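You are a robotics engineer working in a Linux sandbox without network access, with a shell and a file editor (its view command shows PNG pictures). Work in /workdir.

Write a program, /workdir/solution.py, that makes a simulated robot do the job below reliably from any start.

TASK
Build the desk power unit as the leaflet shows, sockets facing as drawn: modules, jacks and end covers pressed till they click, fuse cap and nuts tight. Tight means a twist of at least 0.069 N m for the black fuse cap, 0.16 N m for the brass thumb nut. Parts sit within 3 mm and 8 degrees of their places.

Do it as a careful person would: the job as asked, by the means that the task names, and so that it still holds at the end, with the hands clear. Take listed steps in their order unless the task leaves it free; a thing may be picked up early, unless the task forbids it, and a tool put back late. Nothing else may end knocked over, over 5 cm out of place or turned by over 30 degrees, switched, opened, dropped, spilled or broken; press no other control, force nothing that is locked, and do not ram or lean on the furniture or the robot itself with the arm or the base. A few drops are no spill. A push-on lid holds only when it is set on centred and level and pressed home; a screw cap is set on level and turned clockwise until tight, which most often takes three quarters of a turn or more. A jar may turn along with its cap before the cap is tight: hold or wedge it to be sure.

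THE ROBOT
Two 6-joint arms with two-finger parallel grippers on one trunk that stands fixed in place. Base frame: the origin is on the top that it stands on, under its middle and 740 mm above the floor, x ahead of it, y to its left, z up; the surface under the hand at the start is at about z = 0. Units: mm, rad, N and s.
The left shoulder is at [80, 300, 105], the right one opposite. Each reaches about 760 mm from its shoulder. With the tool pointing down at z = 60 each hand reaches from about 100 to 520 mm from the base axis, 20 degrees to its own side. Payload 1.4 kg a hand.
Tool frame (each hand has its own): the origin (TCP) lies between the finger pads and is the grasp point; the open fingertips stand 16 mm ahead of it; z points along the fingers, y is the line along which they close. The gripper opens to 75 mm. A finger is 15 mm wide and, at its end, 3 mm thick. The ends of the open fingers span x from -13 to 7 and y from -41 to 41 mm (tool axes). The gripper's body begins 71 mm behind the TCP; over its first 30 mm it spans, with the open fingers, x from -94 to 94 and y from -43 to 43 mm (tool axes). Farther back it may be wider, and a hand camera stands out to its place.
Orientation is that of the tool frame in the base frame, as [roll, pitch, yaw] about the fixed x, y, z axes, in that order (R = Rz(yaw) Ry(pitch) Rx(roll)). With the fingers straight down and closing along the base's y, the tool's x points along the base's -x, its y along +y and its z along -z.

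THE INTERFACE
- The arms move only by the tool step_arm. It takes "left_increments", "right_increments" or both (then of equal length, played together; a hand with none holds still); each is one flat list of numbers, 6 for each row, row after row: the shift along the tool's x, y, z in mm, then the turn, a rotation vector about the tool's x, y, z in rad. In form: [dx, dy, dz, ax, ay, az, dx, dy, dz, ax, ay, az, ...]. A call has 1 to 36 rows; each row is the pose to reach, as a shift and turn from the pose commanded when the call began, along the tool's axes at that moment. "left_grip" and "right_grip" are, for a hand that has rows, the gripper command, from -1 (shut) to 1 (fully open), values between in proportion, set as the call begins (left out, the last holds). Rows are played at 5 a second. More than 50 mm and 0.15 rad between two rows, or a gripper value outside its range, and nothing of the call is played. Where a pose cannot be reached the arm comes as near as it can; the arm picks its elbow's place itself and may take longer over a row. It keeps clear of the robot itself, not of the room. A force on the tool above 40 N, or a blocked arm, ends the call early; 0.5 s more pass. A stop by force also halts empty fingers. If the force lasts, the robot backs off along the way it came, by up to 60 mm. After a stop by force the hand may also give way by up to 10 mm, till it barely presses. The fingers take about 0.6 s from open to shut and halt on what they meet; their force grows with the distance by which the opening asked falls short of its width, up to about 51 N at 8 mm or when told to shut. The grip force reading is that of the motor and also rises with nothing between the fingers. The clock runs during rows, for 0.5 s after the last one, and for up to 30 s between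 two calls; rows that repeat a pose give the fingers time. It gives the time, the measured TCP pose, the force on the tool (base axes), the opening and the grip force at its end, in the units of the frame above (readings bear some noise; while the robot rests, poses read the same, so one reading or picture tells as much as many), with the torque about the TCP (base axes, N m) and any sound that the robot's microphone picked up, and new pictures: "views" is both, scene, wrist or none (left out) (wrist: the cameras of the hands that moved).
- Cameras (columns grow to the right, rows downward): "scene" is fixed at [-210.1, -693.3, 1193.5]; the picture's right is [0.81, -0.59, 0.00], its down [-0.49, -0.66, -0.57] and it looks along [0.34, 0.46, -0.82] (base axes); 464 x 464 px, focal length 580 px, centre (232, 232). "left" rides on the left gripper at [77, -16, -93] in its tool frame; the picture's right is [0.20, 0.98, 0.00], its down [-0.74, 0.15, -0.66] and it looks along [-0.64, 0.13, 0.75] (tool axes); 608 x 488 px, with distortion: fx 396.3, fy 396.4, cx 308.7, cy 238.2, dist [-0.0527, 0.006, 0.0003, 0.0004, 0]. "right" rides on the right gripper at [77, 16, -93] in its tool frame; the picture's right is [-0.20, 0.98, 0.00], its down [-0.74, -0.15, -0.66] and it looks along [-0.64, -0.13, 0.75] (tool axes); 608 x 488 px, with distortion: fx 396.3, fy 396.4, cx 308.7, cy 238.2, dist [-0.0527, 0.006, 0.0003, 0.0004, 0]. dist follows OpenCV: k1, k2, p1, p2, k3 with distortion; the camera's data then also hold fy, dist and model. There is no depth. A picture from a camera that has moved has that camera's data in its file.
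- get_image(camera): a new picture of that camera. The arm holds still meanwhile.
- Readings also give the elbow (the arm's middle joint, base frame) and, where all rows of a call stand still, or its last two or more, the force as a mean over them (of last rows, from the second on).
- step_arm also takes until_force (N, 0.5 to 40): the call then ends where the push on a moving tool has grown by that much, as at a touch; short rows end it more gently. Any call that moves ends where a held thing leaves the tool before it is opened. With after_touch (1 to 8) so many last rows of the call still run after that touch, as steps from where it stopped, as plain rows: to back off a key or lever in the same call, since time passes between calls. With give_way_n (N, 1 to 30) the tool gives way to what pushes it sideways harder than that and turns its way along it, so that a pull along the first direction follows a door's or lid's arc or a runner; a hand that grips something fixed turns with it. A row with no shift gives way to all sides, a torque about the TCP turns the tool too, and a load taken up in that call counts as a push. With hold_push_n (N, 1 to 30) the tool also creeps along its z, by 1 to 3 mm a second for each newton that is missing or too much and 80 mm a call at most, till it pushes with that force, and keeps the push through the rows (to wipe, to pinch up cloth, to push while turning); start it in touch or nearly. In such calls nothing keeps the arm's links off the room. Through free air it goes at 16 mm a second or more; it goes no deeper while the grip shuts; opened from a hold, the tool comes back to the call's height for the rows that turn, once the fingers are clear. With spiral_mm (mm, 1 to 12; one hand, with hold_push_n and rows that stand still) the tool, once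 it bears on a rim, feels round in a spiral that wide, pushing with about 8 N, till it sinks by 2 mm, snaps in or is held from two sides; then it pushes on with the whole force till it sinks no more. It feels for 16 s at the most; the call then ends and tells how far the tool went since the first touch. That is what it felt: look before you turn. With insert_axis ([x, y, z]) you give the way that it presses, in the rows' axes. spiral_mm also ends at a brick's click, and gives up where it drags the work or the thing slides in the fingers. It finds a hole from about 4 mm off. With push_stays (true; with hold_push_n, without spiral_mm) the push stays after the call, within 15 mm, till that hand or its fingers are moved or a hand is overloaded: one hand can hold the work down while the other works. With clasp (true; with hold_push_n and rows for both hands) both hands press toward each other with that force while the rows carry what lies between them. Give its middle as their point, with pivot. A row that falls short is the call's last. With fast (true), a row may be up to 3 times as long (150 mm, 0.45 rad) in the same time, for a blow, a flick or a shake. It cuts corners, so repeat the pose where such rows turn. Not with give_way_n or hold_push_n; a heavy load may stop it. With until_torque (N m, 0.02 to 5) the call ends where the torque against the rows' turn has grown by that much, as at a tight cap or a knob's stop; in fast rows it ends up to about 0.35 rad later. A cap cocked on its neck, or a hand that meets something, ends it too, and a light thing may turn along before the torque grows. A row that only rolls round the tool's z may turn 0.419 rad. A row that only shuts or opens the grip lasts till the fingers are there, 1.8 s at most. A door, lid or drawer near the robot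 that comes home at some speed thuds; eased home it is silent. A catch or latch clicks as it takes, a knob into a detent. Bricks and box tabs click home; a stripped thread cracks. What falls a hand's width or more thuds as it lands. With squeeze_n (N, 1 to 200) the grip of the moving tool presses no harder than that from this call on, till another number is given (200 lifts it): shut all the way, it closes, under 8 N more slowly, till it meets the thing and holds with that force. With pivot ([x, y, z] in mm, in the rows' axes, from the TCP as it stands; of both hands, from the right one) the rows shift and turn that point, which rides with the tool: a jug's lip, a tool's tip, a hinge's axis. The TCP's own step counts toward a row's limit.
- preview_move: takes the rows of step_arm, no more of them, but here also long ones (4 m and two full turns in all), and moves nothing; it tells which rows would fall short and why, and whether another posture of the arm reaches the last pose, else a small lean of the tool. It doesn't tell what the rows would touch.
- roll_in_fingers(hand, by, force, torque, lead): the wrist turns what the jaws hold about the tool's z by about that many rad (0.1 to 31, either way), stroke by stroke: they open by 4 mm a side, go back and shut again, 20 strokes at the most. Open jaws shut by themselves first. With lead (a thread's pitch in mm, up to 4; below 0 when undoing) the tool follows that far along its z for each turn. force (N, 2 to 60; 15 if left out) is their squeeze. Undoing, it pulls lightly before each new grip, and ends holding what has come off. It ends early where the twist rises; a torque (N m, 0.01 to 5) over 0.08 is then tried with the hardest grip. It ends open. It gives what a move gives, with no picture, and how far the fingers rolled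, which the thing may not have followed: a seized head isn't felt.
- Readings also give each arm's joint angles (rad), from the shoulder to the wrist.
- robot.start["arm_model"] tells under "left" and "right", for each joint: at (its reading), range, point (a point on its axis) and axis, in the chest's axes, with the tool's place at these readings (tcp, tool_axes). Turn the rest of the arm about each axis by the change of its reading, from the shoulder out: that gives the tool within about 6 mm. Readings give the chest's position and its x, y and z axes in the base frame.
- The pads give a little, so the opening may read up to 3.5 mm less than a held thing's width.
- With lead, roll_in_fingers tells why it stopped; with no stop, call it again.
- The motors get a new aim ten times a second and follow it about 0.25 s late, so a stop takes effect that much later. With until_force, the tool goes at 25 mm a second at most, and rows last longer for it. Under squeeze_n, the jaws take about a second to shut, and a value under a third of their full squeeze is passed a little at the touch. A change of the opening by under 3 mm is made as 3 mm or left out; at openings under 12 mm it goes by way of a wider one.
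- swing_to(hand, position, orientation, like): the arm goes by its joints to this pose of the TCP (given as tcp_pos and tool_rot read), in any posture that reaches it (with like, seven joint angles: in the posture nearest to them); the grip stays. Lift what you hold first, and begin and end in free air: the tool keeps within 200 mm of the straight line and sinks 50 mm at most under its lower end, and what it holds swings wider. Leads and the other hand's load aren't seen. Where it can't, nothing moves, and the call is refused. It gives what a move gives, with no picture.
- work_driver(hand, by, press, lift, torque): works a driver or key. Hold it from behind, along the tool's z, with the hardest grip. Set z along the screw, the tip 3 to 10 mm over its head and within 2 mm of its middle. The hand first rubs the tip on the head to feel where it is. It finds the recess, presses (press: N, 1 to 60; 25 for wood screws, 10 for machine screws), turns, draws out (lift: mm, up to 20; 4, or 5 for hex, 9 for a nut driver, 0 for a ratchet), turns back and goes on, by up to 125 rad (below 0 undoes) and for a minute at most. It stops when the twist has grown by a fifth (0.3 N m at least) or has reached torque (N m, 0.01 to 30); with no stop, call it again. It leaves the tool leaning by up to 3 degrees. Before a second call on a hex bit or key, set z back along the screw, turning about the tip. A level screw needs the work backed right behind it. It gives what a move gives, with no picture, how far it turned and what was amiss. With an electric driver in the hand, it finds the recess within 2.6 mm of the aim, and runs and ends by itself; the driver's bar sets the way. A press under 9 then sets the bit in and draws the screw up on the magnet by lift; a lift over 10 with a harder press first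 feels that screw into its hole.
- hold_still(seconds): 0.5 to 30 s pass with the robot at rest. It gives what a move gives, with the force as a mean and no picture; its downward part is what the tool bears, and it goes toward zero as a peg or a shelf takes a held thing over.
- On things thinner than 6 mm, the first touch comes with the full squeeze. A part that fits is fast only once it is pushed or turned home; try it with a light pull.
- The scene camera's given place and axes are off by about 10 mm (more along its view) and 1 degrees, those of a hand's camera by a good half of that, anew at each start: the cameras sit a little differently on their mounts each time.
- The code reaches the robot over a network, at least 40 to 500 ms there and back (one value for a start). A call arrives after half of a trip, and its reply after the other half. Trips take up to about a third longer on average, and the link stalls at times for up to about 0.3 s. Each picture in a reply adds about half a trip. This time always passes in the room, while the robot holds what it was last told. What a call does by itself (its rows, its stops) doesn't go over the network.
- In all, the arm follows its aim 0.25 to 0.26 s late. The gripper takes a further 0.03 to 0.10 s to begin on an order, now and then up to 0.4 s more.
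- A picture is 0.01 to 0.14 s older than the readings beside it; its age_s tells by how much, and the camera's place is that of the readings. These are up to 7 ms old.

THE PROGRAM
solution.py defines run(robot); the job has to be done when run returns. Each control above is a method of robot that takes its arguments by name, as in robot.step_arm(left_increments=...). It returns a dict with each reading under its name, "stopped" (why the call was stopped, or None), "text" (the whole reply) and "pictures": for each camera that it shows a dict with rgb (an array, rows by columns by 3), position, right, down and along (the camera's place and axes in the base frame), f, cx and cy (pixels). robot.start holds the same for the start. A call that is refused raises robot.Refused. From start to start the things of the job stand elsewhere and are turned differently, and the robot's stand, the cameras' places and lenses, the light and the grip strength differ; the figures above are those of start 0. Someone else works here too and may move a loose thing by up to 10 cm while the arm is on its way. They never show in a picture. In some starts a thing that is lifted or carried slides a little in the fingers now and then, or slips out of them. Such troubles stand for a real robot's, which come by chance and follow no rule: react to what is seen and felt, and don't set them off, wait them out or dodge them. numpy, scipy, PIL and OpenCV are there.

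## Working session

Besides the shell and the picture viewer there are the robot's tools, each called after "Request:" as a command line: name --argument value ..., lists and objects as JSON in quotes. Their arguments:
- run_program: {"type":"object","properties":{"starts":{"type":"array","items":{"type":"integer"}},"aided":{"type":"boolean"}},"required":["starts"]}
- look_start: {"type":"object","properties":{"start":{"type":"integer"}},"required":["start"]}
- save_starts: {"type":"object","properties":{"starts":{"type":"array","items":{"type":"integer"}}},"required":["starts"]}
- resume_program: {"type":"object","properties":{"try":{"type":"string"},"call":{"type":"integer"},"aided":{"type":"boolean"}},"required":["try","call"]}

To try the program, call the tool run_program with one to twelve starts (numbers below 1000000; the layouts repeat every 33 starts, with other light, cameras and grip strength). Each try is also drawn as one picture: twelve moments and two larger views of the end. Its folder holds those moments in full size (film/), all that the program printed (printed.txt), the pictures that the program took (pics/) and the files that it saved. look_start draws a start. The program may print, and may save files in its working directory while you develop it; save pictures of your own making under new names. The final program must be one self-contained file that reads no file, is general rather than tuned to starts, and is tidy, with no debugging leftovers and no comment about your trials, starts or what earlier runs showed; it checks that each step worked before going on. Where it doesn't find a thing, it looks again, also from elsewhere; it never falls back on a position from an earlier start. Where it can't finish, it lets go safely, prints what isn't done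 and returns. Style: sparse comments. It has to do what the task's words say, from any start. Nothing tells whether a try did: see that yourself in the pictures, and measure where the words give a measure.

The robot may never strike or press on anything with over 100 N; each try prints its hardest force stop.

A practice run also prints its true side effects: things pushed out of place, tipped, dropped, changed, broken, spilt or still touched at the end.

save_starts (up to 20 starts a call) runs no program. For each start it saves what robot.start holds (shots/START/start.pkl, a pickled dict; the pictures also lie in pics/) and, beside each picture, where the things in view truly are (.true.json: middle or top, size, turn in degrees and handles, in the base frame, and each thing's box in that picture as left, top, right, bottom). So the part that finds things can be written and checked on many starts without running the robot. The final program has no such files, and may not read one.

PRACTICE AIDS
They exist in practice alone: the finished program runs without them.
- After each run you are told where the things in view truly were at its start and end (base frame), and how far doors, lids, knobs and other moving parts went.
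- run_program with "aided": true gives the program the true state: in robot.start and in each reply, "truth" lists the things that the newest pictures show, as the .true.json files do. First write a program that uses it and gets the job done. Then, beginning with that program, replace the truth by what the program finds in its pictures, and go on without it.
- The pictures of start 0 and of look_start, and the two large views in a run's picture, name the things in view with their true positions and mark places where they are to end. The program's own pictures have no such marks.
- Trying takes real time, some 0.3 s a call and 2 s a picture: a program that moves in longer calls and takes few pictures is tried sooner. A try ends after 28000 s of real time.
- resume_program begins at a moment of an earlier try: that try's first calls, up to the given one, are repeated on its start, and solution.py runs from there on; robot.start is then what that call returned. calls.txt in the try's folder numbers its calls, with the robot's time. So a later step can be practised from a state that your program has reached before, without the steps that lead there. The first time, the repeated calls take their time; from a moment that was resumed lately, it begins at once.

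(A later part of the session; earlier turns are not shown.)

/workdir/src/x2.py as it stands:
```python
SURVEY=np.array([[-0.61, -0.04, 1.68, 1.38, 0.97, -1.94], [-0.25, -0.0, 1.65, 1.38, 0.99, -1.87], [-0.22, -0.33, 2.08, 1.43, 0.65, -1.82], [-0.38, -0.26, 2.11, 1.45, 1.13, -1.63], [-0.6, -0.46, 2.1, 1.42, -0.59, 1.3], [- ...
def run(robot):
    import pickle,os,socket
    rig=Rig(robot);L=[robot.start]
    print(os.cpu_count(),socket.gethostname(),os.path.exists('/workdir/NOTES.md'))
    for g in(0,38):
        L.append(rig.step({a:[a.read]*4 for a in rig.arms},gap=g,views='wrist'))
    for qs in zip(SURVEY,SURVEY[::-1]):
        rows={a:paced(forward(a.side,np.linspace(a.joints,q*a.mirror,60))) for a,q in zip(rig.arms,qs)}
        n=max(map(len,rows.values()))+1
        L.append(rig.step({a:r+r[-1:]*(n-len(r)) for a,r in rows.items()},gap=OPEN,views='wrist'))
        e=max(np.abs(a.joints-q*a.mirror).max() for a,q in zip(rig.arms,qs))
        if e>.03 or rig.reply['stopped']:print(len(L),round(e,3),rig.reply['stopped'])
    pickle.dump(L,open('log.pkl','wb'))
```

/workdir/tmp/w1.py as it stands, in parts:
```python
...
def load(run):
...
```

Request:
run_program --starts '[0,1,6,7,8,9,11,13,16,20,24,28]'

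```text
start 0: the program ran to its end; ended at 38 s after 12 calls; force stops 0; side effects: none; picture: runs/008_start0/film.png
truly, at the start (base frame, mm): cartridge fuse middle [472.0, -238.0, 21.0], turned -91.0 degrees; fascia frame middle [376.0, 0.0, 9.0], turned -91.0 degrees; black switch module middle [479.0, 264.0, 11.0], turned -90.0 degrees; white socket module middle [253.0, 318.0, 20.0], turned -103.0 degrees; white socket module middle [358.0, 303.0, 20.0], turned -104.0 degrees; white socket module middle [345.0, 383.0, 20.0], turned -95.0 degrees; red socket module middle [474.0, 52.0, 20.0], turned -62.0 degrees; grey charger module middle [289.0, 504.0, 11.0], turned 1.0 degrees; black data module middle [315.0, -392.0, 20.0], turned -72.0 degrees; blue number module middle [624.0, -284.0, 11.0], turned 178.0 degrees; blue data jack middle [291.0, -300.0, 7.0], turned -26.0 degrees; green data jack middle [236.0, -412.0, 7.0], turned 172.0 degrees; orange data jack middle [419.0, -474.0, 7.0], turned 120.0 degrees; purple data jack middle [387.0, -279.0, 7.0], turned 28.0 degrees; black fuse cap middle [476.0, -430.0, 10.0], turned -59.0 degrees; brass thumb nut middle [546.0, -319.0, 7.0], turned -98.0 degrees
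truly, at the end (base frame, mm): cartridge fuse middle [472.0, -238.0, 21.0], turned -91.0 degrees; fascia frame middle [376.0, 0.0, 9.0], turned -91.0 degrees; black switch module middle [479.0, 264.0, 11.0], turned -90.0 degrees; yellow fuse module middle [135.0, 414.0, 11.0], turned -166.0 degrees; white socket module middle [253.0, 318.0, 20.0], turned -103.0 degrees; white socket module middle [358.0, 303.0, 20.0], turned -104.0 degrees; white socket module middle [345.0, 383.0, 20.0], turned -95.0 degrees; grey charger module middle [289.0, 504.0, 11.0], turned 1.0 degrees; black data module middle [315.0, -392.0, 20.0], turned -72.0 degrees; blue number module middle [624.0, -284.0, 11.0], turned 178.0 degrees; blue data jack middle [291.0, -300.0, 7.0], turned -26.0 degrees; green data jack middle [236.0, -412.0, 7.0], turned 172.0 degrees; orange data jack middle [419.0, -474.0, 7.0], turned 120.0 degrees; purple data jack middle [387.0, -279.0, 7.0], turned 28.0 degrees; black fuse cap middle [476.0, -430.0, 10.0], turned -59.0 degrees; brass thumb nut middle [546.0, -319.0, 7.0], turned -98.0 degrees
2 vm True

start 1: the program ran to its end; ended at 37 s after 12 calls; force stops 0; side effects: none; picture: runs/008_start1/film.png
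truly, at the start (base frame, mm): cartridge fuse middle [428.0, -117.0, 21.0], turned -77.0 degrees; fascia frame middle [401.0, 157.0, 9.0], turned -94.0 degrees; black switch module middle [220.0, 154.0, 11.0], turned 168.0 degrees; yellow fuse module middle [163.0, 371.0, 23.0], turned -71.0 degrees; white socket module middle [188.0, 544.0, 20.0], turned -52.0 degrees; white socket module middle [397.0, 443.0, 20.0], turned -9.0 degrees; white socket module middle [311.0, 426.0, 20.0], turned -111.0 degrees; red socket module middle [487.0, 244.0, 20.0], turned -175.0 degrees; grey charger module middle [235.0, 620.0, 11.0], turned 163.0 degrees; black data module middle [86.0, -96.0, 20.0], turned 75.0 degrees; blue number module middle [489.0, -232.0, 11.0], turned 68.0 degrees; blue data jack middle [380.0, -267.0, 7.0], turned -100.0 degrees; green data jack middle [186.0, 37.0, 7.0], turned -42.0 degrees; orange data jack middle [298.0, -180.0, 7.0], turned -61.0 degrees; purple data jack middle [548.0, -148.0, 7.0], turned -20.0 degrees; black fuse cap middle [127.0, 46.0, 10.0], turned -74.0 degrees
truly, at the end (base frame, mm): fascia frame middle [401.0, 157.0, 9.0], turned -94.0 degrees; black switch module middle [220.0, 154.0, 11.0], turned 168.0 degrees; yellow fuse module middle [163.0, 371.0, 23.0], turned -71.0 degrees; white socket module middle [188.0, 544.0, 20.0], turned -52.0 degrees; white socket module middle [397.0, 443.0, 20.0], turned -9.0 degrees; white socket module middle [311.0, 426.0, 20.0], turned -111.0 degrees; red socket module middle [487.0, 244.0, 20.0], turned -175.0 degrees; grey charger module middle [235.0, 620.0, 11.0], turned 163.0 degrees; black data module middle [86.0, -96.0, 20.0], turned 75.0 degrees; blue number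 module middle [489.0, -232.0, 11.0], turned 68.0 degrees; blue data jack middle [380.0, -267.0, 7.0], turned -100.0 degrees; green data jack middle [186.0, 37.0, 7.0], turned -42.0 degrees; orange data jack middle [298.0, -180.0, 7.0], turned -61.0 degrees; purple data jack middle [548.0, -148.0, 7.0], turned -20.0 degrees; black fuse cap middle [127.0, 46.0, 10.0], turned -74.0 degrees; brass thumb nut middle [398.0, -183.0, 7.0], turned -127.0 degrees
2 vm True

start 6: the program ran to its end; ended at 38 s after 12 calls; force stops 0; side effects: none; picture: runs/008_start6/film.png
truly, at the start (base frame, mm): cartridge fuse middle [359.0, -367.0, 21.0], turned -116.0 degrees; fascia frame middle [342.0, 26.0, 9.0], turned 87.0 degrees; black switch module middle [425.0, 160.0, 11.0], turned 95.0 degrees; yellow fuse module middle [431.0, 425.0, 11.0], turned 156.0 degrees; white socket module middle [199.0, 436.0, 20.0], turned -96.0 degrees; white socket module middle [197.0, 295.0, 20.0], turned -88.0 degrees; white socket module middle [272.0, 291.0, 20.0], turned -97.0 degrees; red socket module middle [140.0, 68.0, 20.0], turned 46.0 degrees; grey charger module middle [307.0, 511.0, 11.0], turned 60.0 degrees; black data module middle [213.0, -333.0, 20.0], turned 18.0 degrees; blue number module middle [97.0, -27.0, 11.0], turned -166.0 degrees; blue data jack middle [439.0, -126.0, 7.0], turned 12.0 degrees; green data jack middle [371.0, -238.0, 7.0], turned 53.0 degrees; orange data jack middle [378.0, -290.0, 7.0], turned 121.0 degrees; purple data jack middle [477.0, -448.0, 7.0], turned -42.0 degrees; black fuse cap middle [355.0, -503.0, 10.0], turned -150.0 degrees
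truly, at the end (base frame, mm): cartridge fuse middle [359.0, -367.0, 21.0], turned -116.0 degrees; fascia frame middle [342.0, 26.0, 9.0], turned 87.0 degrees; black switch module middle [425.0, 160.0, 11.0], turned 95.0 degrees; yellow fuse module middle [431.0, 425.0, 11.0], turned 156.0 degrees; white socket module middle [199.0, 436.0, 20.0], turned -96.0 degrees; white socket module middle [197.0, 295.0, 20.0], turned -88.0 degrees; white socket module middle [272.0, 291.0, 20.0], turned -97.0 degrees; red socket module middle [140.0, 68.0, 20.0], turned 46.0 degrees; grey charger module middle [307.0, 511.0, 11.0], turned 60.0 degrees; black data module middle [213.0, -333.0, 20.0], turned 18.0 degrees; blue number module middle [97.0, -27.0, 11.0], turned -166.0 degrees; blue data jack middle [439.0, -126.0, 7.0], turned 12.0 degrees; green data jack middle [371.0, -238.0, 7.0], turned 53.0 degrees; orange data jack middle [378.0, -290.0, 7.0], turned 121.0 degrees; purple data jack middle [477.0, -448.0, 7.0], turned -42.0 degrees; black fuse cap middle [355.0, -503.0, 10.0], turned -150.0 degrees
2 vm True

start 7: the program ran to its end; ended at 39 s after 12 calls; force stops 0; side effects: pressed on window with the arm or base; picture: runs/008_start7/film.png
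truly, at the start (base frame, mm): cartridge fuse middle [495.0, -435.0, 21.0], turned -120.0 degrees; fascia frame middle [372.0, -187.0, 9.0], turned -92.0 degrees; black switch module middle [236.0, 180.0, 22.0], turned -103.0 degrees; yellow fuse module middle [189.0, 91.0, 23.0], turned -122.0 degrees; white socket module middle [148.0, 220.0, 20.0], turned -94.0 degrees; white socket module middle [336.0, 151.0, 20.0], turned -72.0 degrees; white socket module middle [358.0, 220.0, 20.0], turned -100.0 degrees; red socket module middle [413.0, 124.0, 20.0], turned -7.0 degrees; grey charger module middle [275.0, 264.0, 20.0], turned -118.0 degrees; black data module middle [109.0, -122.0, 20.0], turned -174.0 degrees; blue number module middle [266.0, -622.0, 11.0], turned -49.0 degrees; blue data jack middle [309.0, -550.0, 7.0], turned 161.0 degrees; green data jack middle [394.0, -602.0, 7.0], turned 172.0 degrees; orange data jack middle [243.0, -483.0, 7.0], turned 80.0 degrees; purple data jack middle [439.0, -540.0, 7.0], turned -162.0 degrees; black fuse cap middle [106.0, -489.0, 10.0], turned 115.0 degrees
truly, at the end (base frame, mm): cartridge fuse middle [495.0, -435.0, 21.0], turned -120.0 degrees; fascia frame middle [372.0, -187.0, 9.0], turned -92.0 degrees; black switch module middle [236.0, 180.0, 22.0], turned -103.0 degrees; yellow fuse module middle [189.0, 91.0, 23.0], turned -122.0 degrees; white socket module middle [148.0, 220.0, 20.0], turned -94.0 degrees; white socket module middle [358.0, 220.0, 20.0], turned -100.0 degrees; red socket module middle [413.0, 124.0, 20.0], turned -7.0 degrees; grey charger module middle [275.0, 264.0, 20.0], turned -118.0 degrees; black data module middle [109.0, -122.0, 20.0], turned -174.0 degrees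; blue number module middle [266.0, -622.0, 11.0], turned -49.0 degrees; blue data jack middle [309.0, -550.0, 7.0], turned 161.0 degrees; green data jack middle [394.0, -602.0, 7.0], turned 172.0 degrees; orange data jack middle [243.0, -483.0, 7.0], turned 80.0 degrees; purple data jack middle [439.0, -540.0, 7.0], turned -162.0 degrees; black fuse cap middle [106.0, -489.0, 10.0], turned 115.0 degrees; brass thumb nut middle [476.0, -129.0, 7.0], turned 130.0 degrees
2 vm True
8 0.873 stopped in row 19 (left hand): the arm was blocked (forearm on something outside); the commanded pose is now the measured one
9 0.709 stopped in row 6 (left hand): the arm was blocked (forearm on something outside); the commanded pose is now the measured one

start 8: the program ran to its end; ended at 41 s after 12 calls; force stops 0; side effects: none; picture: runs/008_start8/film.png
truly, at the start (base frame, mm): fascia frame middle [363.0, 134.0, 9.0], turned -90.0 degrees; black switch module middle [153.0, 345.0, 22.0], turned -60.0 degrees; yellow fuse module middle [65.0, 474.0, 11.0], turned -59.0 degrees; white socket module middle [388.0, 415.0, 20.0], turned -70.0 degrees; white socket module middle [343.0, 510.0, 20.0], turned -97.0 degrees; red socket module middle [133.0, 172.0, 20.0], turned -175.0 degrees; black data module middle [210.0, -319.0, 20.0], turned 19.0 degrees; blue number module middle [312.0, -175.0, 11.0], turned 155.0 degrees; blue data jack middle [437.0, 61.0, 7.0], turned -169.0 degrees; green data jack middle [394.0, -158.0, 7.0], turned -107.0 degrees; orange data jack middle [380.0, -212.0, 7.0], turned 180.0 degrees; purple data jack middle [297.0, -251.0, 7.0], turned 108.0 degrees; black fuse cap middle [464.0, -182.0, 10.0], turned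 -57.0 degrees; brass thumb nut middle [361.0, -267.0, 7.0], turned -18.0 degrees; black end cover middle [497.0, 507.0, 9.0], turned 29.0 degrees; brass thumb nut middle [186.0, 101.0, 7.0], turned -172.0 degrees
truly, at the end (base frame, mm): fascia frame middle [363.0, 134.0, 9.0], turned -90.0 degrees; black switch module middle [153.0, 345.0, 22.0], turned -60.0 degrees; yellow fuse module middle [65.0, 474.0, 11.0], turned -59.0 degrees; white socket module middle [262.0, 524.0, 20.0], turned -75.0 degrees; white socket module middle [388.0, 415.0, 20.0], turned -70.0 degrees; white socket module middle [343.0, 510.0, 20.0], turned -97.0 degrees; red socket module middle [133.0, 172.0, 20.0], turned -175.0 degrees; grey charger module middle [296.0, 653.0, 11.0], turned -88.0 degrees; black data module middle [210.0, -319.0, 20.0], turned 19.0 degrees; blue number module middle [312.0, -175.0, 11.0], turned 155.0 degrees; green data jack middle [394.0, -158.0, 7.0], turned -107.0 degrees; orange data jack middle [380.0, -212.0, 7.0], turned 180.0 degrees; purple data jack middle [297.0, -251.0, 7.0], turned 108.0 degrees; black fuse cap middle [464.0, -182.0, 10.0], turned -57.0 degrees; brass thumb nut middle [361.0, -267.0, 7.0], turned -18.0 degrees; black end cover middle [497.0, 507.0, 9.0], turned 29.0 degrees
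2 vm True

start 9: the program ran to its end; ended at 41 s after 12 calls; force stops 0; side effects: none; picture: runs/008_start9/film.png
truly, at the start (base frame, mm): fascia frame middle [292.0, 78.0, 9.0], turned -95.0 degrees; black switch module middle [395.0, 267.0, 11.0], turned -21.0 degrees; yellow fuse module middle [203.0, 462.0, 23.0], turned -83.0 degrees; white socket module middle [124.0, 570.0, 20.0], turned -96.0 degrees; white socket module middle [484.0, 365.0, 20.0], turned -22.0 degrees; white socket module middle [273.0, 347.0, 20.0], turned -104.0 degrees; red socket module middle [365.0, 376.0, 20.0], turned -75.0 degrees; grey charger module middle [393.0, 591.0, 11.0], turned -20.0 degrees; black data module middle [304.0, -411.0, 20.0], turned -134.0 degrees; blue data jack middle [373.0, -251.0, 7.0], turned -13.0 degrees; green data jack middle [70.0, -62.0, 7.0], turned -157.0 degrees; orange data jack middle [-31.0, -120.0, 7.0], turned -162.0 degrees; purple data jack middle [147.0, -344.0, 7.0], turned 136.0 degrees; black fuse cap middle [390.0, -120.0, 10.0], turned 80.0 degrees; brass thumb nut middle [379.0, 115.0, 7.0], turned 141.0 degrees; black end cover middle [400.0, 434.0, 20.0], turned -96.0 degrees
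truly, at the end (base frame, mm): cartridge fuse middle [309.0, -264.0, 21.0], turned -72.0 degrees; fascia frame middle [292.0, 78.0, 9.0], turned -95.0 degrees; black switch module middle [395.0, 267.0, 11.0], turned -21.0 degrees; yellow fuse module middle [203.0, 462.0, 23.0], turned -83.0 degrees; white socket module middle [124.0, 570.0, 20.0], turned -96.0 degrees; white socket module middle [484.0, 365.0, 20.0], turned -22.0 degrees; white socket module middle [273.0, 347.0, 20.0], turned -104.0 degrees; red socket module middle [365.0, 376.0, 20.0], turned -75.0 degrees; grey charger module middle [393.0, 591.0, 11.0], turned -20.0 degrees; black data module middle [304.0, -411.0, 20.0], turned -134.0 degrees; blue number module middle [136.0, -253.0, 11.0], turned 173.0 degrees; blue data jack middle [373.0, -251.0, 7.0], turned -13.0 degrees; green data jack middle [70.0, -62.0, 7.0], turned -157.0 degrees; orange data jack middle [-31.0, -120.0, 7.0], turned -162.0 degrees; purple data jack middle [147.0, -344.0, 7.0], turned 136.0 degrees; black fuse cap middle [390.0, -120.0, 10.0], turned 80.0 degrees
2 vm True

start 11: the program ran to its end; ended at 36 s after 12 calls; force stops 0; side effects: none; picture: runs/008_start11/film.png
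truly, at the start (base frame, mm): cartridge fuse middle [423.0, -176.0, 21.0], turned -93.0 degrees; fascia frame middle [379.0, 162.0, 9.0], turned -88.0 degrees; black switch module middle [182.0, 231.0, 11.0], turned -127.0 degrees; yellow fuse module middle [245.0, 518.0, 23.0], turned -102.0 degrees; white socket module middle [188.0, 445.0, 20.0], turned -125.0 degrees; white socket module middle [371.0, 426.0, 20.0], turned -74.0 degrees; white socket module middle [298.0, 433.0, 20.0], turned -89.0 degrees; red socket module middle [555.0, 457.0, 20.0], turned 127.0 degrees; grey charger module middle [334.0, 549.0, 11.0], turned -65.0 degrees; black data module middle [209.0, -192.0, 20.0], turned -52.0 degrees; blue number module middle [302.0, -279.0, 11.0], turned -104.0 degrees; blue data jack middle [70.0, 91.0, 7.0], turned -47.0 degrees; green data jack middle [476.0, -202.0, 7.0], turned -179.0 degrees; orange data jack middle [464.0, 37.0, 7.0], turned -38.0 degrees; purple data jack middle [513.0, -145.0, 7.0], turned -148.0 degrees; black fuse cap middle [404.0, -245.0, 10.0], turned 79.0 degrees
truly, at the end (base frame, mm): fascia frame middle [379.0, 162.0, 9.0], turned -88.0 degrees; black switch module middle [182.0, 231.0, 11.0], turned -127.0 degrees; yellow fuse module middle [245.0, 518.0, 23.0], turned -102.0 degrees; white socket module middle [188.0, 445.0, 20.0], turned -125.0 degrees; white socket module middle [371.0, 426.0, 20.0], turned -74.0 degrees; white socket module middle [298.0, 433.0, 20.0], turned -89.0 degrees; red socket module middle [555.0, 457.0, 20.0], turned 127.0 degrees; grey charger module middle [334.0, 549.0, 11.0], turned -65.0 degrees; black data module middle [209.0, -192.0, 20.0], turned -52.0 degrees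; blue number module middle [302.0, -279.0, 11.0], turned -104.0 degrees; blue data jack middle [70.0, 91.0, 7.0], turned -47.0 degrees; green data jack middle [476.0, -202.0, 7.0], turned -179.0 degrees; purple data jack middle [513.0, -145.0, 7.0], turned -148.0 degrees; black fuse cap middle [404.0, -245.0, 10.0], turned 79.0 degrees; black end cover middle [395.0, 485.0, 20.0], turned -80.0 degrees; brass thumb nut middle [139.0, -295.0, 7.0], turned 48.0 degrees
2 vm True

start 13: the program ran to its end; ended at 39 s after 12 calls; force stops 0; side effects: none; picture: runs/008_start13/film.png
truly, at the start (base frame, mm): cartridge fuse middle [502.0, -371.0, 21.0], turned -97.0 degrees; fascia frame middle [189.0, 35.0, 9.0], turned -92.0 degrees; black switch module middle [417.0, -50.0, 11.0], turned -154.0 degrees; yellow fuse module middle [190.0, 358.0, 11.0], turned 68.0 degrees; white socket module middle [302.0, 399.0, 20.0], turned -104.0 degrees; white socket module middle [327.0, 240.0, 20.0], turned -57.0 degrees; white socket module middle [288.0, 320.0, 20.0], turned -99.0 degrees; red socket module middle [458.0, 229.0, 20.0], turned -2.0 degrees; grey charger module middle [380.0, 388.0, 11.0], turned -2.0 degrees; black data module middle [429.0, -236.0, 20.0], turned 63.0 degrees; blue number module middle [467.0, -524.0, 11.0], turned 24.0 degrees; blue data jack middle [174.0, -368.0, 7.0], turned -17.0 degrees; green data jack middle [195.0, -210.0, 7.0], turned -144.0 degrees; orange data jack middle [392.0, -331.0, 7.0], turned -99.0 degrees; purple data jack middle [354.0, -509.0, 7.0], turned -76.0 degrees; black fuse cap middle [231.0, -439.0, 10.0], turned -56.0 degrees
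truly, at the end (base frame, mm): cartridge fuse middle [502.0, -371.0, 21.0], turned -97.0 degrees; fascia frame middle [189.0, 35.0, 9.0], turned -92.0 degrees; black switch module middle [417.0, -50.0, 11.0], turned -154.0 degrees; yellow fuse module middle [190.0, 358.0, 11.0], turned 68.0 degrees; white socket module middle [302.0, 399.0, 20.0], turned -104.0 degrees; white socket module middle [288.0, 320.0, 20.0], turned -99.0 degrees; red socket module middle [458.0, 229.0, 20.0], turned -2.0 degrees; grey charger module middle [380.0, 388.0, 11.0], turned -2.0 degrees; black data module middle [429.0, -236.0, 20.0], turned 63.0 degrees; blue number module middle [467.0, -524.0, 11.0], turned 24.0 degrees; blue data jack middle [174.0, -368.0, 7.0], turned -17.0 degrees; green data jack middle [195.0, -210.0, 7.0], turned -144.0 degrees; orange data jack middle [392.0, -331.0, 7.0], turned -99.0 degrees; purple data jack middle [354.0, -509.0, 7.0], turned -76.0 degrees; black fuse cap middle [231.0, -439.0, 10.0], turned -56.0 degrees; brass thumb nut middle [364.0, -114.0, 7.0], turned -140.0 degrees
2 vm True

start 16: the program ran to its end; ended at 38 s after 12 calls; force stops 0; side effects: none; picture: runs/008_start16/film.png
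truly, at the start (base frame, mm): cartridge fuse middle [421.0, -139.0, 21.0], turned -92.0 degrees; fascia frame middle [394.0, 136.0, 9.0], turned -89.0 degrees; black switch module middle [525.0, 477.0, 11.0], turned -15.0 degrees; yellow fuse module middle [189.0, 437.0, 23.0], turned -97.0 degrees; white socket module middle [130.0, 533.0, 20.0], turned -125.0 degrees; white socket module middle [255.0, 435.0, 20.0], turned 178.0 degrees; white socket module middle [343.0, 511.0, 20.0], turned -95.0 degrees; red socket module middle [331.0, 429.0, 20.0], turned -62.0 degrees; grey charger module middle [303.0, 641.0, 20.0], turned -108.0 degrees; black data module middle [503.0, -332.0, 20.0], turned 66.0 degrees; blue number module middle [362.0, -309.0, 11.0], turned -153.0 degrees; blue data jack middle [158.0, 119.0, 7.0], turned -72.0 degrees; green data jack middle [282.0, -132.0, 7.0], turned 27.0 degrees; orange data jack middle [97.0, 23.0, 7.0], turned -132.0 degrees; black end cover middle [412.0, 408.0, 20.0], turned -80.0 degrees; brass thumb nut middle [347.0, -150.0, 7.0], turned 79.0 degrees
truly, at the end (base frame, mm): fascia frame middle [394.0, 136.0, 9.0], turned -89.0 degrees; black switch module middle [525.0, 477.0, 11.0], turned -15.0 degrees; yellow fuse module middle [189.0, 437.0, 23.0], turned -97.0 degrees; white socket module middle [130.0, 533.0, 20.0], turned -125.0 degrees; white socket module middle [255.0, 435.0, 20.0], turned 178.0 degrees; white socket module middle [343.0, 511.0, 20.0], turned -95.0 degrees; red socket module middle [331.0, 429.0, 20.0], turned -62.0 degrees; grey charger module middle [303.0, 641.0, 20.0], turned -108.0 degrees; black data module middle [503.0, -332.0, 20.0], turned 66.0 degrees; blue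 number module middle [362.0, -309.0, 11.0], turned -153.0 degrees; green data jack middle [282.0, -132.0, 7.0], turned 27.0 degrees; purple data jack middle [336.0, 135.0, 7.0], turned 176.0 degrees; black fuse cap middle [554.0, -202.0, 10.0], turned 27.0 degrees; black end cover middle [412.0, 408.0, 20.0], turned -80.0 degrees; brass thumb nut middle [347.0, -150.0, 7.0], turned 79.0 degrees; black end cover middle [469.0, 587.0, 9.0], turned -26.0 degrees
2 vm True

start 20: the program ran to its end; ended at 40 s after 12 calls; force stops 0; side effects: none; picture: runs/008_start20/film.png
truly, at the start (base frame, mm): cartridge fuse middle [409.0, -260.0, 21.0], turned -75.0 degrees; fascia frame middle [374.0, 104.0, 9.0], turned -93.0 degrees; black switch module middle [499.0, 378.0, 11.0], turned 82.0 degrees; yellow fuse module middle [145.0, 327.0, 11.0], turned -103.0 degrees; white socket module middle [153.0, 431.0, 20.0], turned -111.0 degrees; white socket module middle [360.0, 381.0, 20.0], turned -102.0 degrees; white socket module middle [324.0, 480.0, 20.0], turned -97.0 degrees; red socket module middle [467.0, 223.0, 20.0], turned 89.0 degrees; grey charger module middle [334.0, 574.0, 20.0], turned -76.0 degrees; black data module middle [578.0, -237.0, 20.0], turned -160.0 degrees; blue number module middle [472.0, -166.0, 11.0], turned 11.0 degrees; blue data jack middle [260.0, -391.0, 7.0], turned 100.0 degrees; green data jack middle [483.0, -283.0, 7.0], turned -59.0 degrees; purple data jack middle [210.0, 120.0, 7.0], turned -151.0 degrees; black fuse cap middle [393.0, -185.0, 10.0], turned -23.0 degrees; brass thumb nut middle [325.0, -180.0, 7.0], turned 65.0 degrees
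truly, at the end (base frame, mm): cartridge fuse middle [409.0, -260.0, 21.0], turned -75.0 degrees; fascia frame middle [374.0, 104.0, 9.0], turned -93.0 degrees; black switch module middle [499.0, 378.0, 11.0], turned 82.0 degrees; yellow fuse module middle [145.0, 327.0, 11.0], turned -103.0 degrees; white socket module middle [153.0, 431.0, 20.0], turned -111.0 degrees; white socket module middle [360.0, 381.0, 20.0], turned -102.0 degrees; white socket module middle [324.0, 480.0, 20.0], turned -97.0 degrees; grey charger module middle [334.0, 574.0, 20.0], turned -76.0 degrees; black data module middle [578.0, -237.0, 20.0], turned -160.0 degrees; blue number module middle [472.0, -166.0, 11.0], turned 11.0 degrees; blue data jack middle [260.0, -391.0, 7.0], turned 100.0 degrees; green data jack middle [483.0, -283.0, 7.0], turned -59.0 degrees; orange data jack middle [196.0, -175.0, 7.0], turned 85.0 degrees; black fuse cap middle [393.0, -185.0, 10.0], turned -23.0 degrees; brass thumb nut middle [325.0, -180.0, 7.0], turned 65.0 degrees; black end cover middle [430.0, 504.0, 20.0], turned -82.0 degrees
2 vm True

start 24: the program ran to its end; ended at 36 s after 12 calls; force stops 0; side effects: none; picture: runs/008_start24/film.png
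truly, at the start (base frame, mm): cartridge fuse middle [435.0, -259.0, 21.0], turned -92.0 degrees; fascia frame middle [385.0, 55.0, 9.0], turned -93.0 degrees; black switch module middle [111.0, 66.0, 11.0], turned 93.0 degrees; yellow fuse module middle [266.0, 332.0, 23.0], turned -98.0 degrees; white socket module middle [155.0, 498.0, 20.0], turned 166.0 degrees; white socket module middle [413.0, 309.0, 20.0], turned -3.0 degrees; white socket module middle [339.0, 392.0, 20.0], turned -60.0 degrees; red socket module middle [487.0, 271.0, 20.0], turned -99.0 degrees; black data module middle [351.0, -406.0, 20.0], turned 60.0 degrees; blue number module middle [71.0, -110.0, 11.0], turned -98.0 degrees; blue data jack middle [449.0, -323.0, 7.0], turned -139.0 degrees; green data jack middle [501.0, -303.0, 7.0], turned 141.0 degrees; orange data jack middle [501.0, -363.0, 7.0], turned 13.0 degrees; purple data jack middle [278.0, -281.0, 7.0], turned 71.0 degrees; black fuse cap middle [283.0, -327.0, 10.0], turned 164.0 degrees; brass thumb nut middle [488.0, 194.0, 7.0], turned 178.0 degrees
truly, at the end (base frame, mm): cartridge fuse middle [435.0, -259.0, 21.0], turned -92.0 degrees; fascia frame middle [385.0, 55.0, 9.0], turned -93.0 degrees; black switch module middle [111.0, 66.0, 11.0], turned 93.0 degrees; yellow fuse module middle [266.0, 332.0, 23.0], turned -98.0 degrees; white socket module middle [155.0, 498.0, 20.0], turned 166.0 degrees; white socket module middle [413.0, 309.0, 20.0], turned -3.0 degrees; white socket module middle [339.0, 392.0, 20.0], turned -60.0 degrees; red socket module middle [487.0, 271.0, 20.0], turned -99.0 degrees; grey charger module middle [551.0, 443.0, 11.0], turned 108.0 degrees; black data module middle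 [351.0, -406.0, 20.0], turned 60.0 degrees; blue number module middle [71.0, -110.0, 11.0], turned -98.0 degrees; blue data jack middle [449.0, -323.0, 7.0], turned -139.0 degrees; green data jack middle [501.0, -303.0, 7.0], turned 141.0 degrees; orange data jack middle [501.0, -363.0, 7.0], turned 13.0 degrees; purple data jack middle [278.0, -281.0, 7.0], turned 71.0 degrees; black fuse cap middle [283.0, -327.0, 10.0], turned 164.0 degrees
2 vm True
13 0.031 None

start 28: the program ran to its end; ended at 39 s after 12 calls; force stops 0; side effects: none; picture: runs/008_start28/film.png
truly, at the start (base frame, mm): cartridge fuse middle [404.0, -402.0, 21.0], turned -70.0 degrees; fascia frame middle [453.0, -115.0, 9.0], turned -83.0 degrees; black switch module middle [203.0, -173.0, 11.0], turned -180.0 degrees; yellow fuse module middle [262.0, 285.0, 23.0], turned -93.0 degrees; white socket module middle [194.0, 353.0, 20.0], turned -63.0 degrees; white socket module middle [358.0, 154.0, 20.0], turned -167.0 degrees; white socket module middle [245.0, 170.0, 20.0], turned -90.0 degrees; red socket module middle [502.0, 175.0, 20.0], turned 135.0 degrees; grey charger module middle [319.0, 354.0, 11.0], turned 118.0 degrees; black data module middle [328.0, -409.0, 20.0], turned -92.0 degrees; blue number module middle [537.0, -462.0, 11.0], turned -40.0 degrees; blue data jack middle [402.0, -558.0, 7.0], turned 81.0 degrees; green data jack middle [447.0, -529.0, 7.0], turned 83.0 degrees; orange data jack middle [162.0, -272.0, 7.0], turned -150.0 degrees; purple data jack middle [612.0, -357.0, 7.0], turned -105.0 degrees; black fuse cap middle [57.0, -505.0, 10.0], turned -167.0 degrees
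truly, at the end (base frame, mm): cartridge fuse middle [404.0, -402.0, 21.0], turned -70.0 degrees; fascia frame middle [453.0, -115.0, 9.0], turned -83.0 degrees; black switch module middle [203.0, -173.0, 11.0], turned -180.0 degrees; yellow fuse module middle [262.0, 285.0, 23.0], turned -93.0 degrees; white socket module middle [194.0, 353.0, 20.0], turned -63.0 degrees; white socket module middle [358.0, 154.0, 20.0], turned -167.0 degrees; white socket module middle [245.0, 170.0, 20.0], turned -90.0 degrees; red socket module middle [502.0, 175.0, 20.0], turned 135.0 degrees; grey charger module middle [319.0, 354.0, 11.0], turned 118.0 degrees; black data module middle [328.0, -409.0, 20.0], turned -92.0 degrees; blue number module middle [537.0, -462.0, 11.0], turned -40.0 degrees; blue data jack middle [402.0, -558.0, 7.0], turned 81.0 degrees; green data jack middle [447.0, -529.0, 7.0], turned 83.0 degrees; orange data jack middle [162.0, -272.0, 7.0], turned -150.0 degrees; purple data jack middle [612.0, -357.0, 7.0], turned -105.0 degrees; black fuse cap middle [57.0, -505.0, 10.0], turned -167.0 degrees
2 vm True
```

```bash
cd /workdir; sed -n '6,15p' tmp/ps.txt; grep Mem tmp/ps.txt
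python3 - <<'EOF'
import pickle,cv2,numpy as np
L=pickle.load(open('/workdir/runs/008_start7/log.pkl','rb'))
ims=[cv2.resize(L[0]['pictures']['scene']['rgb'],(608,488))]+[r['pictures']['left']['rgb'] for r in L[2:]]
g=np.vstack([np.hstack(ims[i:i+4]) for i in(0,4,8)])
cv2.imwrite('/workdir/tmp/m.png',cv2.resize(g[...,::-1],None,fx=.7,fy=.7,interpolation=cv2.INTER_AREA))
for r in L[6:9]:print(r['left_joint angles'],r['left_elbow'],r['left_tcp_pos'])
EOF
```

```text
USER       PID %CPU %MEM    VSZ   RSS TTY      STAT START   TIME COMMAND
root         1  0.2  0.3  64744 13000 ?        S<Ll 12:44   0:10 /process_api --firecracker-init --addr 0.0.0.0:2024 --max-ws-buffer-size 32768 --bloc
agent      449  0.0  0.1   6168  5180 ?        Ss   12:44   0:00 bash /dev/fd/3
Mem:            3984         291        3728          13         177        3693
USER       PID %CPU %MEM    VSZ   RSS TTY      STAT START   TIME COMMAND
root         1  0.2  0.3  64744 13000 ?        S<Ll 12:44   0:10 /process_api --firecracker-init --addr 0.0.0.0:2024 --max-ws-buffer-size 32768 --bloc
agent      449  0.0  0.1   6168  5180 ?        Ss   12:44   0:00 bash /dev/fd/3
Mem:            3984         284        3746          13         155        3699
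Mem:            3984         314        3611          13         280        3670
Mem:            3984         291        3728          13         177        3693
Mem:            3984         284        3746          13         155        3699
Mem:            3984         284        3746          13         155        3699
Mem:            3984         285        3745          13         155        3699
Mem:            3984         285        3745          13         155        3699
Mem:            3984         528        3388          13         290        3456
Mem:            3984         774        3124          13         307        3210
Mem:            3984         899        2976          13         330        3085
Mem:            3984         990        2780          13         438        2994
Mem:            3984         797        2878          13         533        3187
Mem:            3984         430        3077          13         704        3554
[0.386, -0.257, 0.0, 2.098, 1.475, 2.691, -1.613] [16.9, 318.1, 360.1] [298.1, 385.8, 246.7]
[0.527, -0.377, 0.0, 2.11, 1.428, 1.492, 0.429] [-7.2, 338.9, 350.0] [156.4, 207.8, 132.8]
[0.538, -0.386, 0.002, 1.958, 1.372, 1.375, 1.012] [-8.0, 341.2, 350.0] [186.5, 144.5, 179.2]
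```

View /workdir/tmp/m.png

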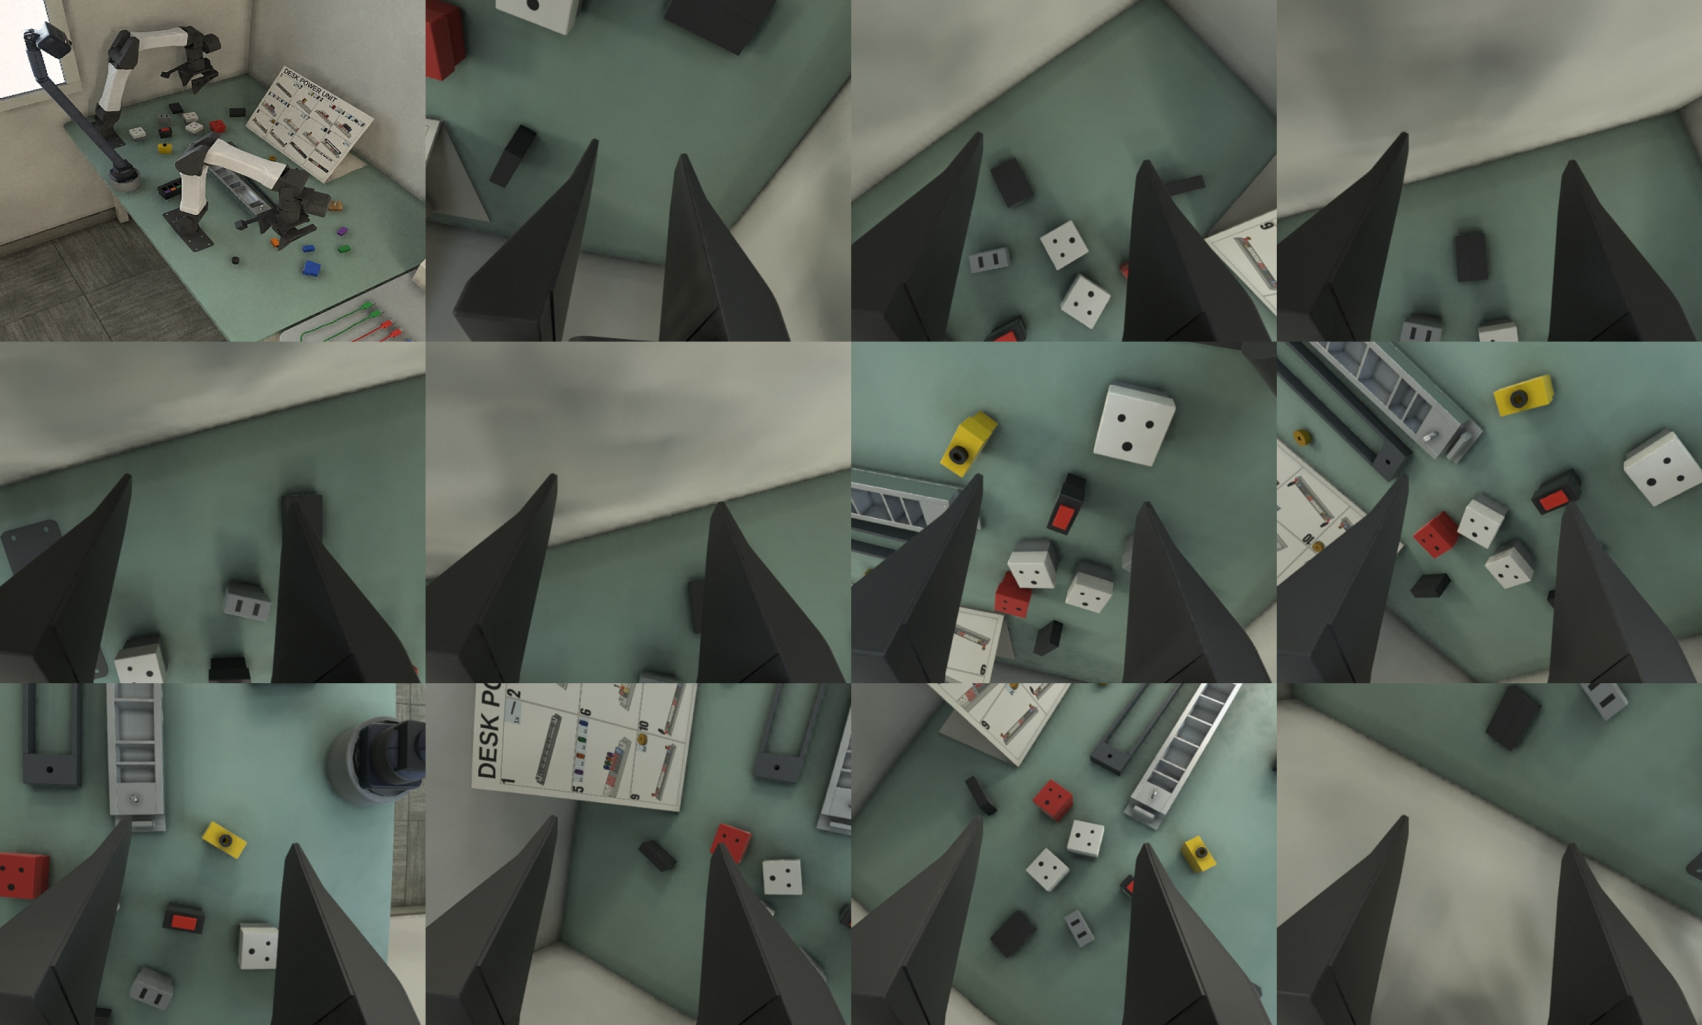

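```bash
cd /workdir && ls -l --time-style=full-iso runs/008_*/log.pkl runs/008_*/solution.py | awk '{print $7,$9}' | sort | cut -c1-8,19-; python3 - <<'EOF'
import pickle,cv2,numpy as np
TR=pickle.load(open('/workdir/tmp/truth.pkl','rb'))
print(sorted((t['centre'][1],s) for s,v in TR.items() for t in v if 'frame' in t['name']))
ims=[]
for s,k in((8,(3,5,7,9)),(9,(4,6,7,8)),(28,(3,6,10,12)),(20,(4,5,9,11))):
    L=pickle.load(open(f'/workdir/runs/008_start{s}/log.pkl','rb'))
    ims+=[L[i]['pictures']['right']['rgb'] for i in k]
g=np.vstack([np.hstack(ims[i:i+4]) for i in(0,4,8,12)])
cv2.imwrite('/workdir/tmp/m.png',cv2.resize(g[...,::-1],None,fx=.7,fy=.7,interpolation=cv2.INTER_AREA))
EOF
```

```text
13:53:20 runs/008_start6/solution.py
13:53:21 runs/008_start9/solution.py
13:53:21 runs/008_start20/solution.py
13:53:21 runs/008_start7/solution.py
13:53:31 runs/008_start28/solution.py
13:53:37 runs/008_start13/solution.py
13:53:37 runs/008_start0/solution.py
13:53:37 runs/008_start16/solution.py
13:53:51 runs/008_start11/solution.py
13:53:54 runs/008_start24/solution.py
13:53:55 runs/008_start8/solution.py
13:53:55 runs/008_start1/solution.py
13:54:07 runs/008_start6/log.pkl
13:54:07 runs/008_start20/log.pkl
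13:54:08 runs/008_start7/log.pkl
13:54:10 runs/008_start9/log.pkl
13:54:20 runs/008_start28/log.pkl
13:54:23 runs/008_start16/log.pkl
13:54:25 runs/008_start0/log.pkl
13:54:25 runs/008_start13/log.pkl
13:54:32 runs/008_start11/log.pkl
13:54:36 runs/008_start24/log.pkl
13:54:38 runs/008_start1/log.pkl
13:54:39 runs/008_start8/log.pkl
[(-210.0, 14), (-187.0, 7), (-148.0, 18), (-134.0, 19), (-115.0, 28), (-60.0, 21), (-52.0, 22), (-49.0, 12), (0.0, 0), (1.0, 5), (12.0, 30), (26.0, 6), (35.0, 13), (35.0, 23), (42.0, 2), (42.0, 31), (54.0, 10), (55.0, 24), (57.0, 17), (60.0, 3), (60.0, 27), (67.0, 29), (75.0, 15), (77.0, 4), (78.0, 9), (90.0, 32), (104.0, 20), (115.0, 26), (134.0, 8), (136.0, 16), (141.0, 25), (157.0, 1), (162.0, 11)]
```

View /workdir/tmp/m.png

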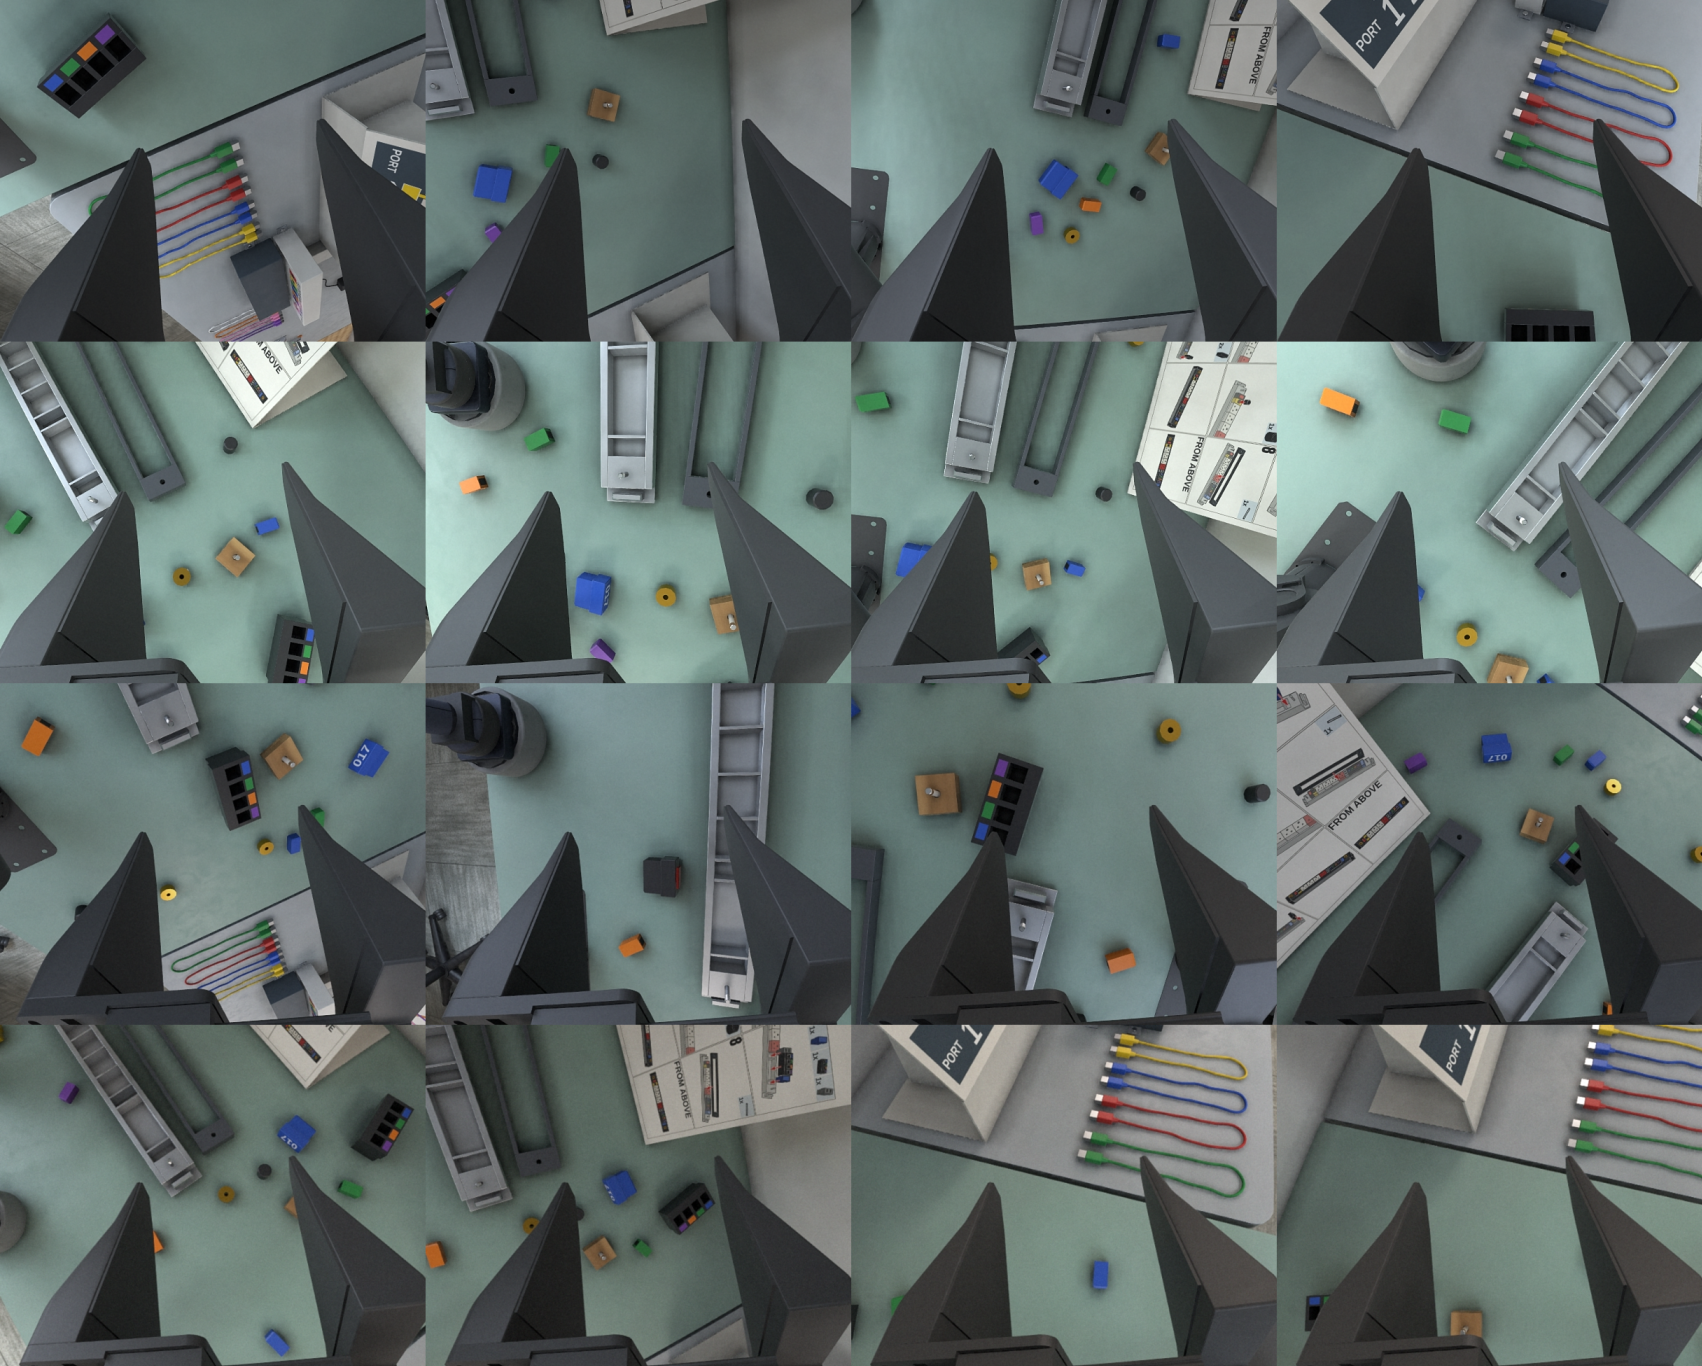

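```bash
cd /workdir && export OMP_NUM_THREADS=1 && cat > tmp/g.py <<'EOF'
import pickle,cv2,numpy as np
np.set_printoptions(precision=2,suppress=True,linewidth=200)
ims=[]
for s in(0,1,6,7,8,9,11,13,16,20,24,28):
    L=pickle.load(open(f'/workdir/runs/008_start{s}/log.pkl','rb'))
    for h in('left','right'):
        o=[]
        for i in range(3,13):
            im=cv2.GaussianBlur(np.float32(L[i]['pictures'][h]['rgb']),(0,0),1.2);l=np.log(im+8)
            m=l[...,1]-(l[...,0]+l[...,2])/2;t=l[...,0]-l[...,2]
            k=(m>.07)&(m<.4)
            fm=np.zeros(m.shape,bool);fm[400:440,140:190]=1;fm[400:440,460:500]=1
            o.append([*np.quantile(m[k],[.05,.5,.95]),*np.quantile(t[k],[.02,.5,.98]),*np.quantile(im[...,1][k],[.01,.5,.99]),np.median(m[fm]),np.median(t[fm]),np.median(im[fm])])
            if h=='left' and i==11 or h=='right' and i==7: ims+=[np.uint8(im[...,::-1]),cv2.applyColorMap(np.uint8(np.clip((m+.05)/.35,0,1)*255),cv2.COLORMAP_TURBO)]
        print(s,h[0],np.median(o,0))
ims=[i[:360] for i in ims]
g=np.vstack([np.hstack(ims[i:i+8]) for i in range(0,48,8)])
cv2.imwrite('/workdir/tmp/m.png',cv2.resize(g,None,fx=.4,fy=.4,interpolation=cv2.INTER_AREA))
EOF
python3 tmp/g.py
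```

```text
0 l [  0.08   0.14   0.15  -0.12  -0.06   0.07  32.83  97.11 138.65   0.08  -0.01  51.46]
0 r [  0.08   0.13   0.15  -0.12  -0.05   0.02  40.93 134.6  172.29   0.06   0.03  39.91]
1 l [  0.09   0.12   0.13  -0.37  -0.34  -0.29  47.94 116.49 175.53   0.04  -0.3   57.9 ]
1 r [  0.08   0.1    0.11  -0.25  -0.22  -0.16  60.62 138.25 164.42  -0.    -0.17  50.4 ]
6 l [  0.09   0.11   0.13  -0.2   -0.15  -0.08  49.7  112.74 161.83   0.05  -0.1   50.75]
6 r [  0.09   0.11   0.12  -0.16  -0.1   -0.03  44.95 113.69 143.61   0.03  -0.02  35.37]
7 l [  0.08   0.13   0.14  -0.1   -0.04   0.04  32.14  96.41 119.96   0.08  -0.    57.69]
7 r [  0.08   0.13   0.15  -0.1   -0.05   0.03  27.82 105.54 144.98   0.06   0.02  37.45]
8 l [  0.08   0.09   0.1   -0.1   -0.07  -0.02  31.45  84.65 124.78   0.01  -0.01  41.81]
8 r [  0.09   0.1    0.11  -0.18  -0.13  -0.08  46.98 116.86 178.27   0.02  -0.05  33.92]
9 l [  0.09   0.12   0.14  -0.17  -0.12  -0.04  32.13  78.83 114.69   0.05  -0.05  32.01]
9 r [  0.09   0.12   0.13  -0.17  -0.13  -0.07  57.84 150.62 197.04   0.04  -0.04  50.4 ]
11 l [  0.09   0.13   0.14  -0.13  -0.08   0.    31.29  90.6  138.71   0.05  -0.02  41.19]
11 r [  0.09   0.13   0.14  -0.22  -0.18  -0.09  42.17 120.17 145.66   0.05  -0.09  42.68]
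13 l [  0.08   0.13   0.14  -0.25  -0.22  -0.16  39.14 109.07 149.49   0.1   -0.18  78.38]
13 r [  0.08   0.13   0.14  -0.24  -0.21  -0.09  33.66 112.14 146.08   0.05  -0.15  37.73]
16 l [  0.09   0.12   0.14  -0.12  -0.08  -0.01  39.9  110.32 160.5    0.05  -0.04  51.04]
16 r [  0.08   0.12   0.13  -0.1   -0.07  -0.01  39.22 145.69 169.41   0.05   0.01  40.69]
20 l [  0.09   0.12   0.13  -0.16  -0.12  -0.05  46.02 113.87 164.09   0.02  -0.05  68.73]
20 r [  0.09   0.1    0.12  -0.1   -0.07  -0.01  47.92 127.83 156.38   0.03   0.02  38.64]
24 l [  0.08   0.13   0.14  -0.15  -0.09   0.01  35.38 119.55 156.33   0.06  -0.05  90.02]
24 r [  0.09   0.12   0.14  -0.17  -0.12  -0.04  37.43 112.38 144.66   0.04  -0.03  34.81]
28 l [  0.09   0.11   0.12  -0.19  -0.15  -0.08  60.81 112.43 165.05   0.05  -0.08  60.62]
28 r [  0.08   0.09   0.11  -0.18  -0.14  -0.08  59.19 117.15 148.18   0.02  -0.05  32.67]
```

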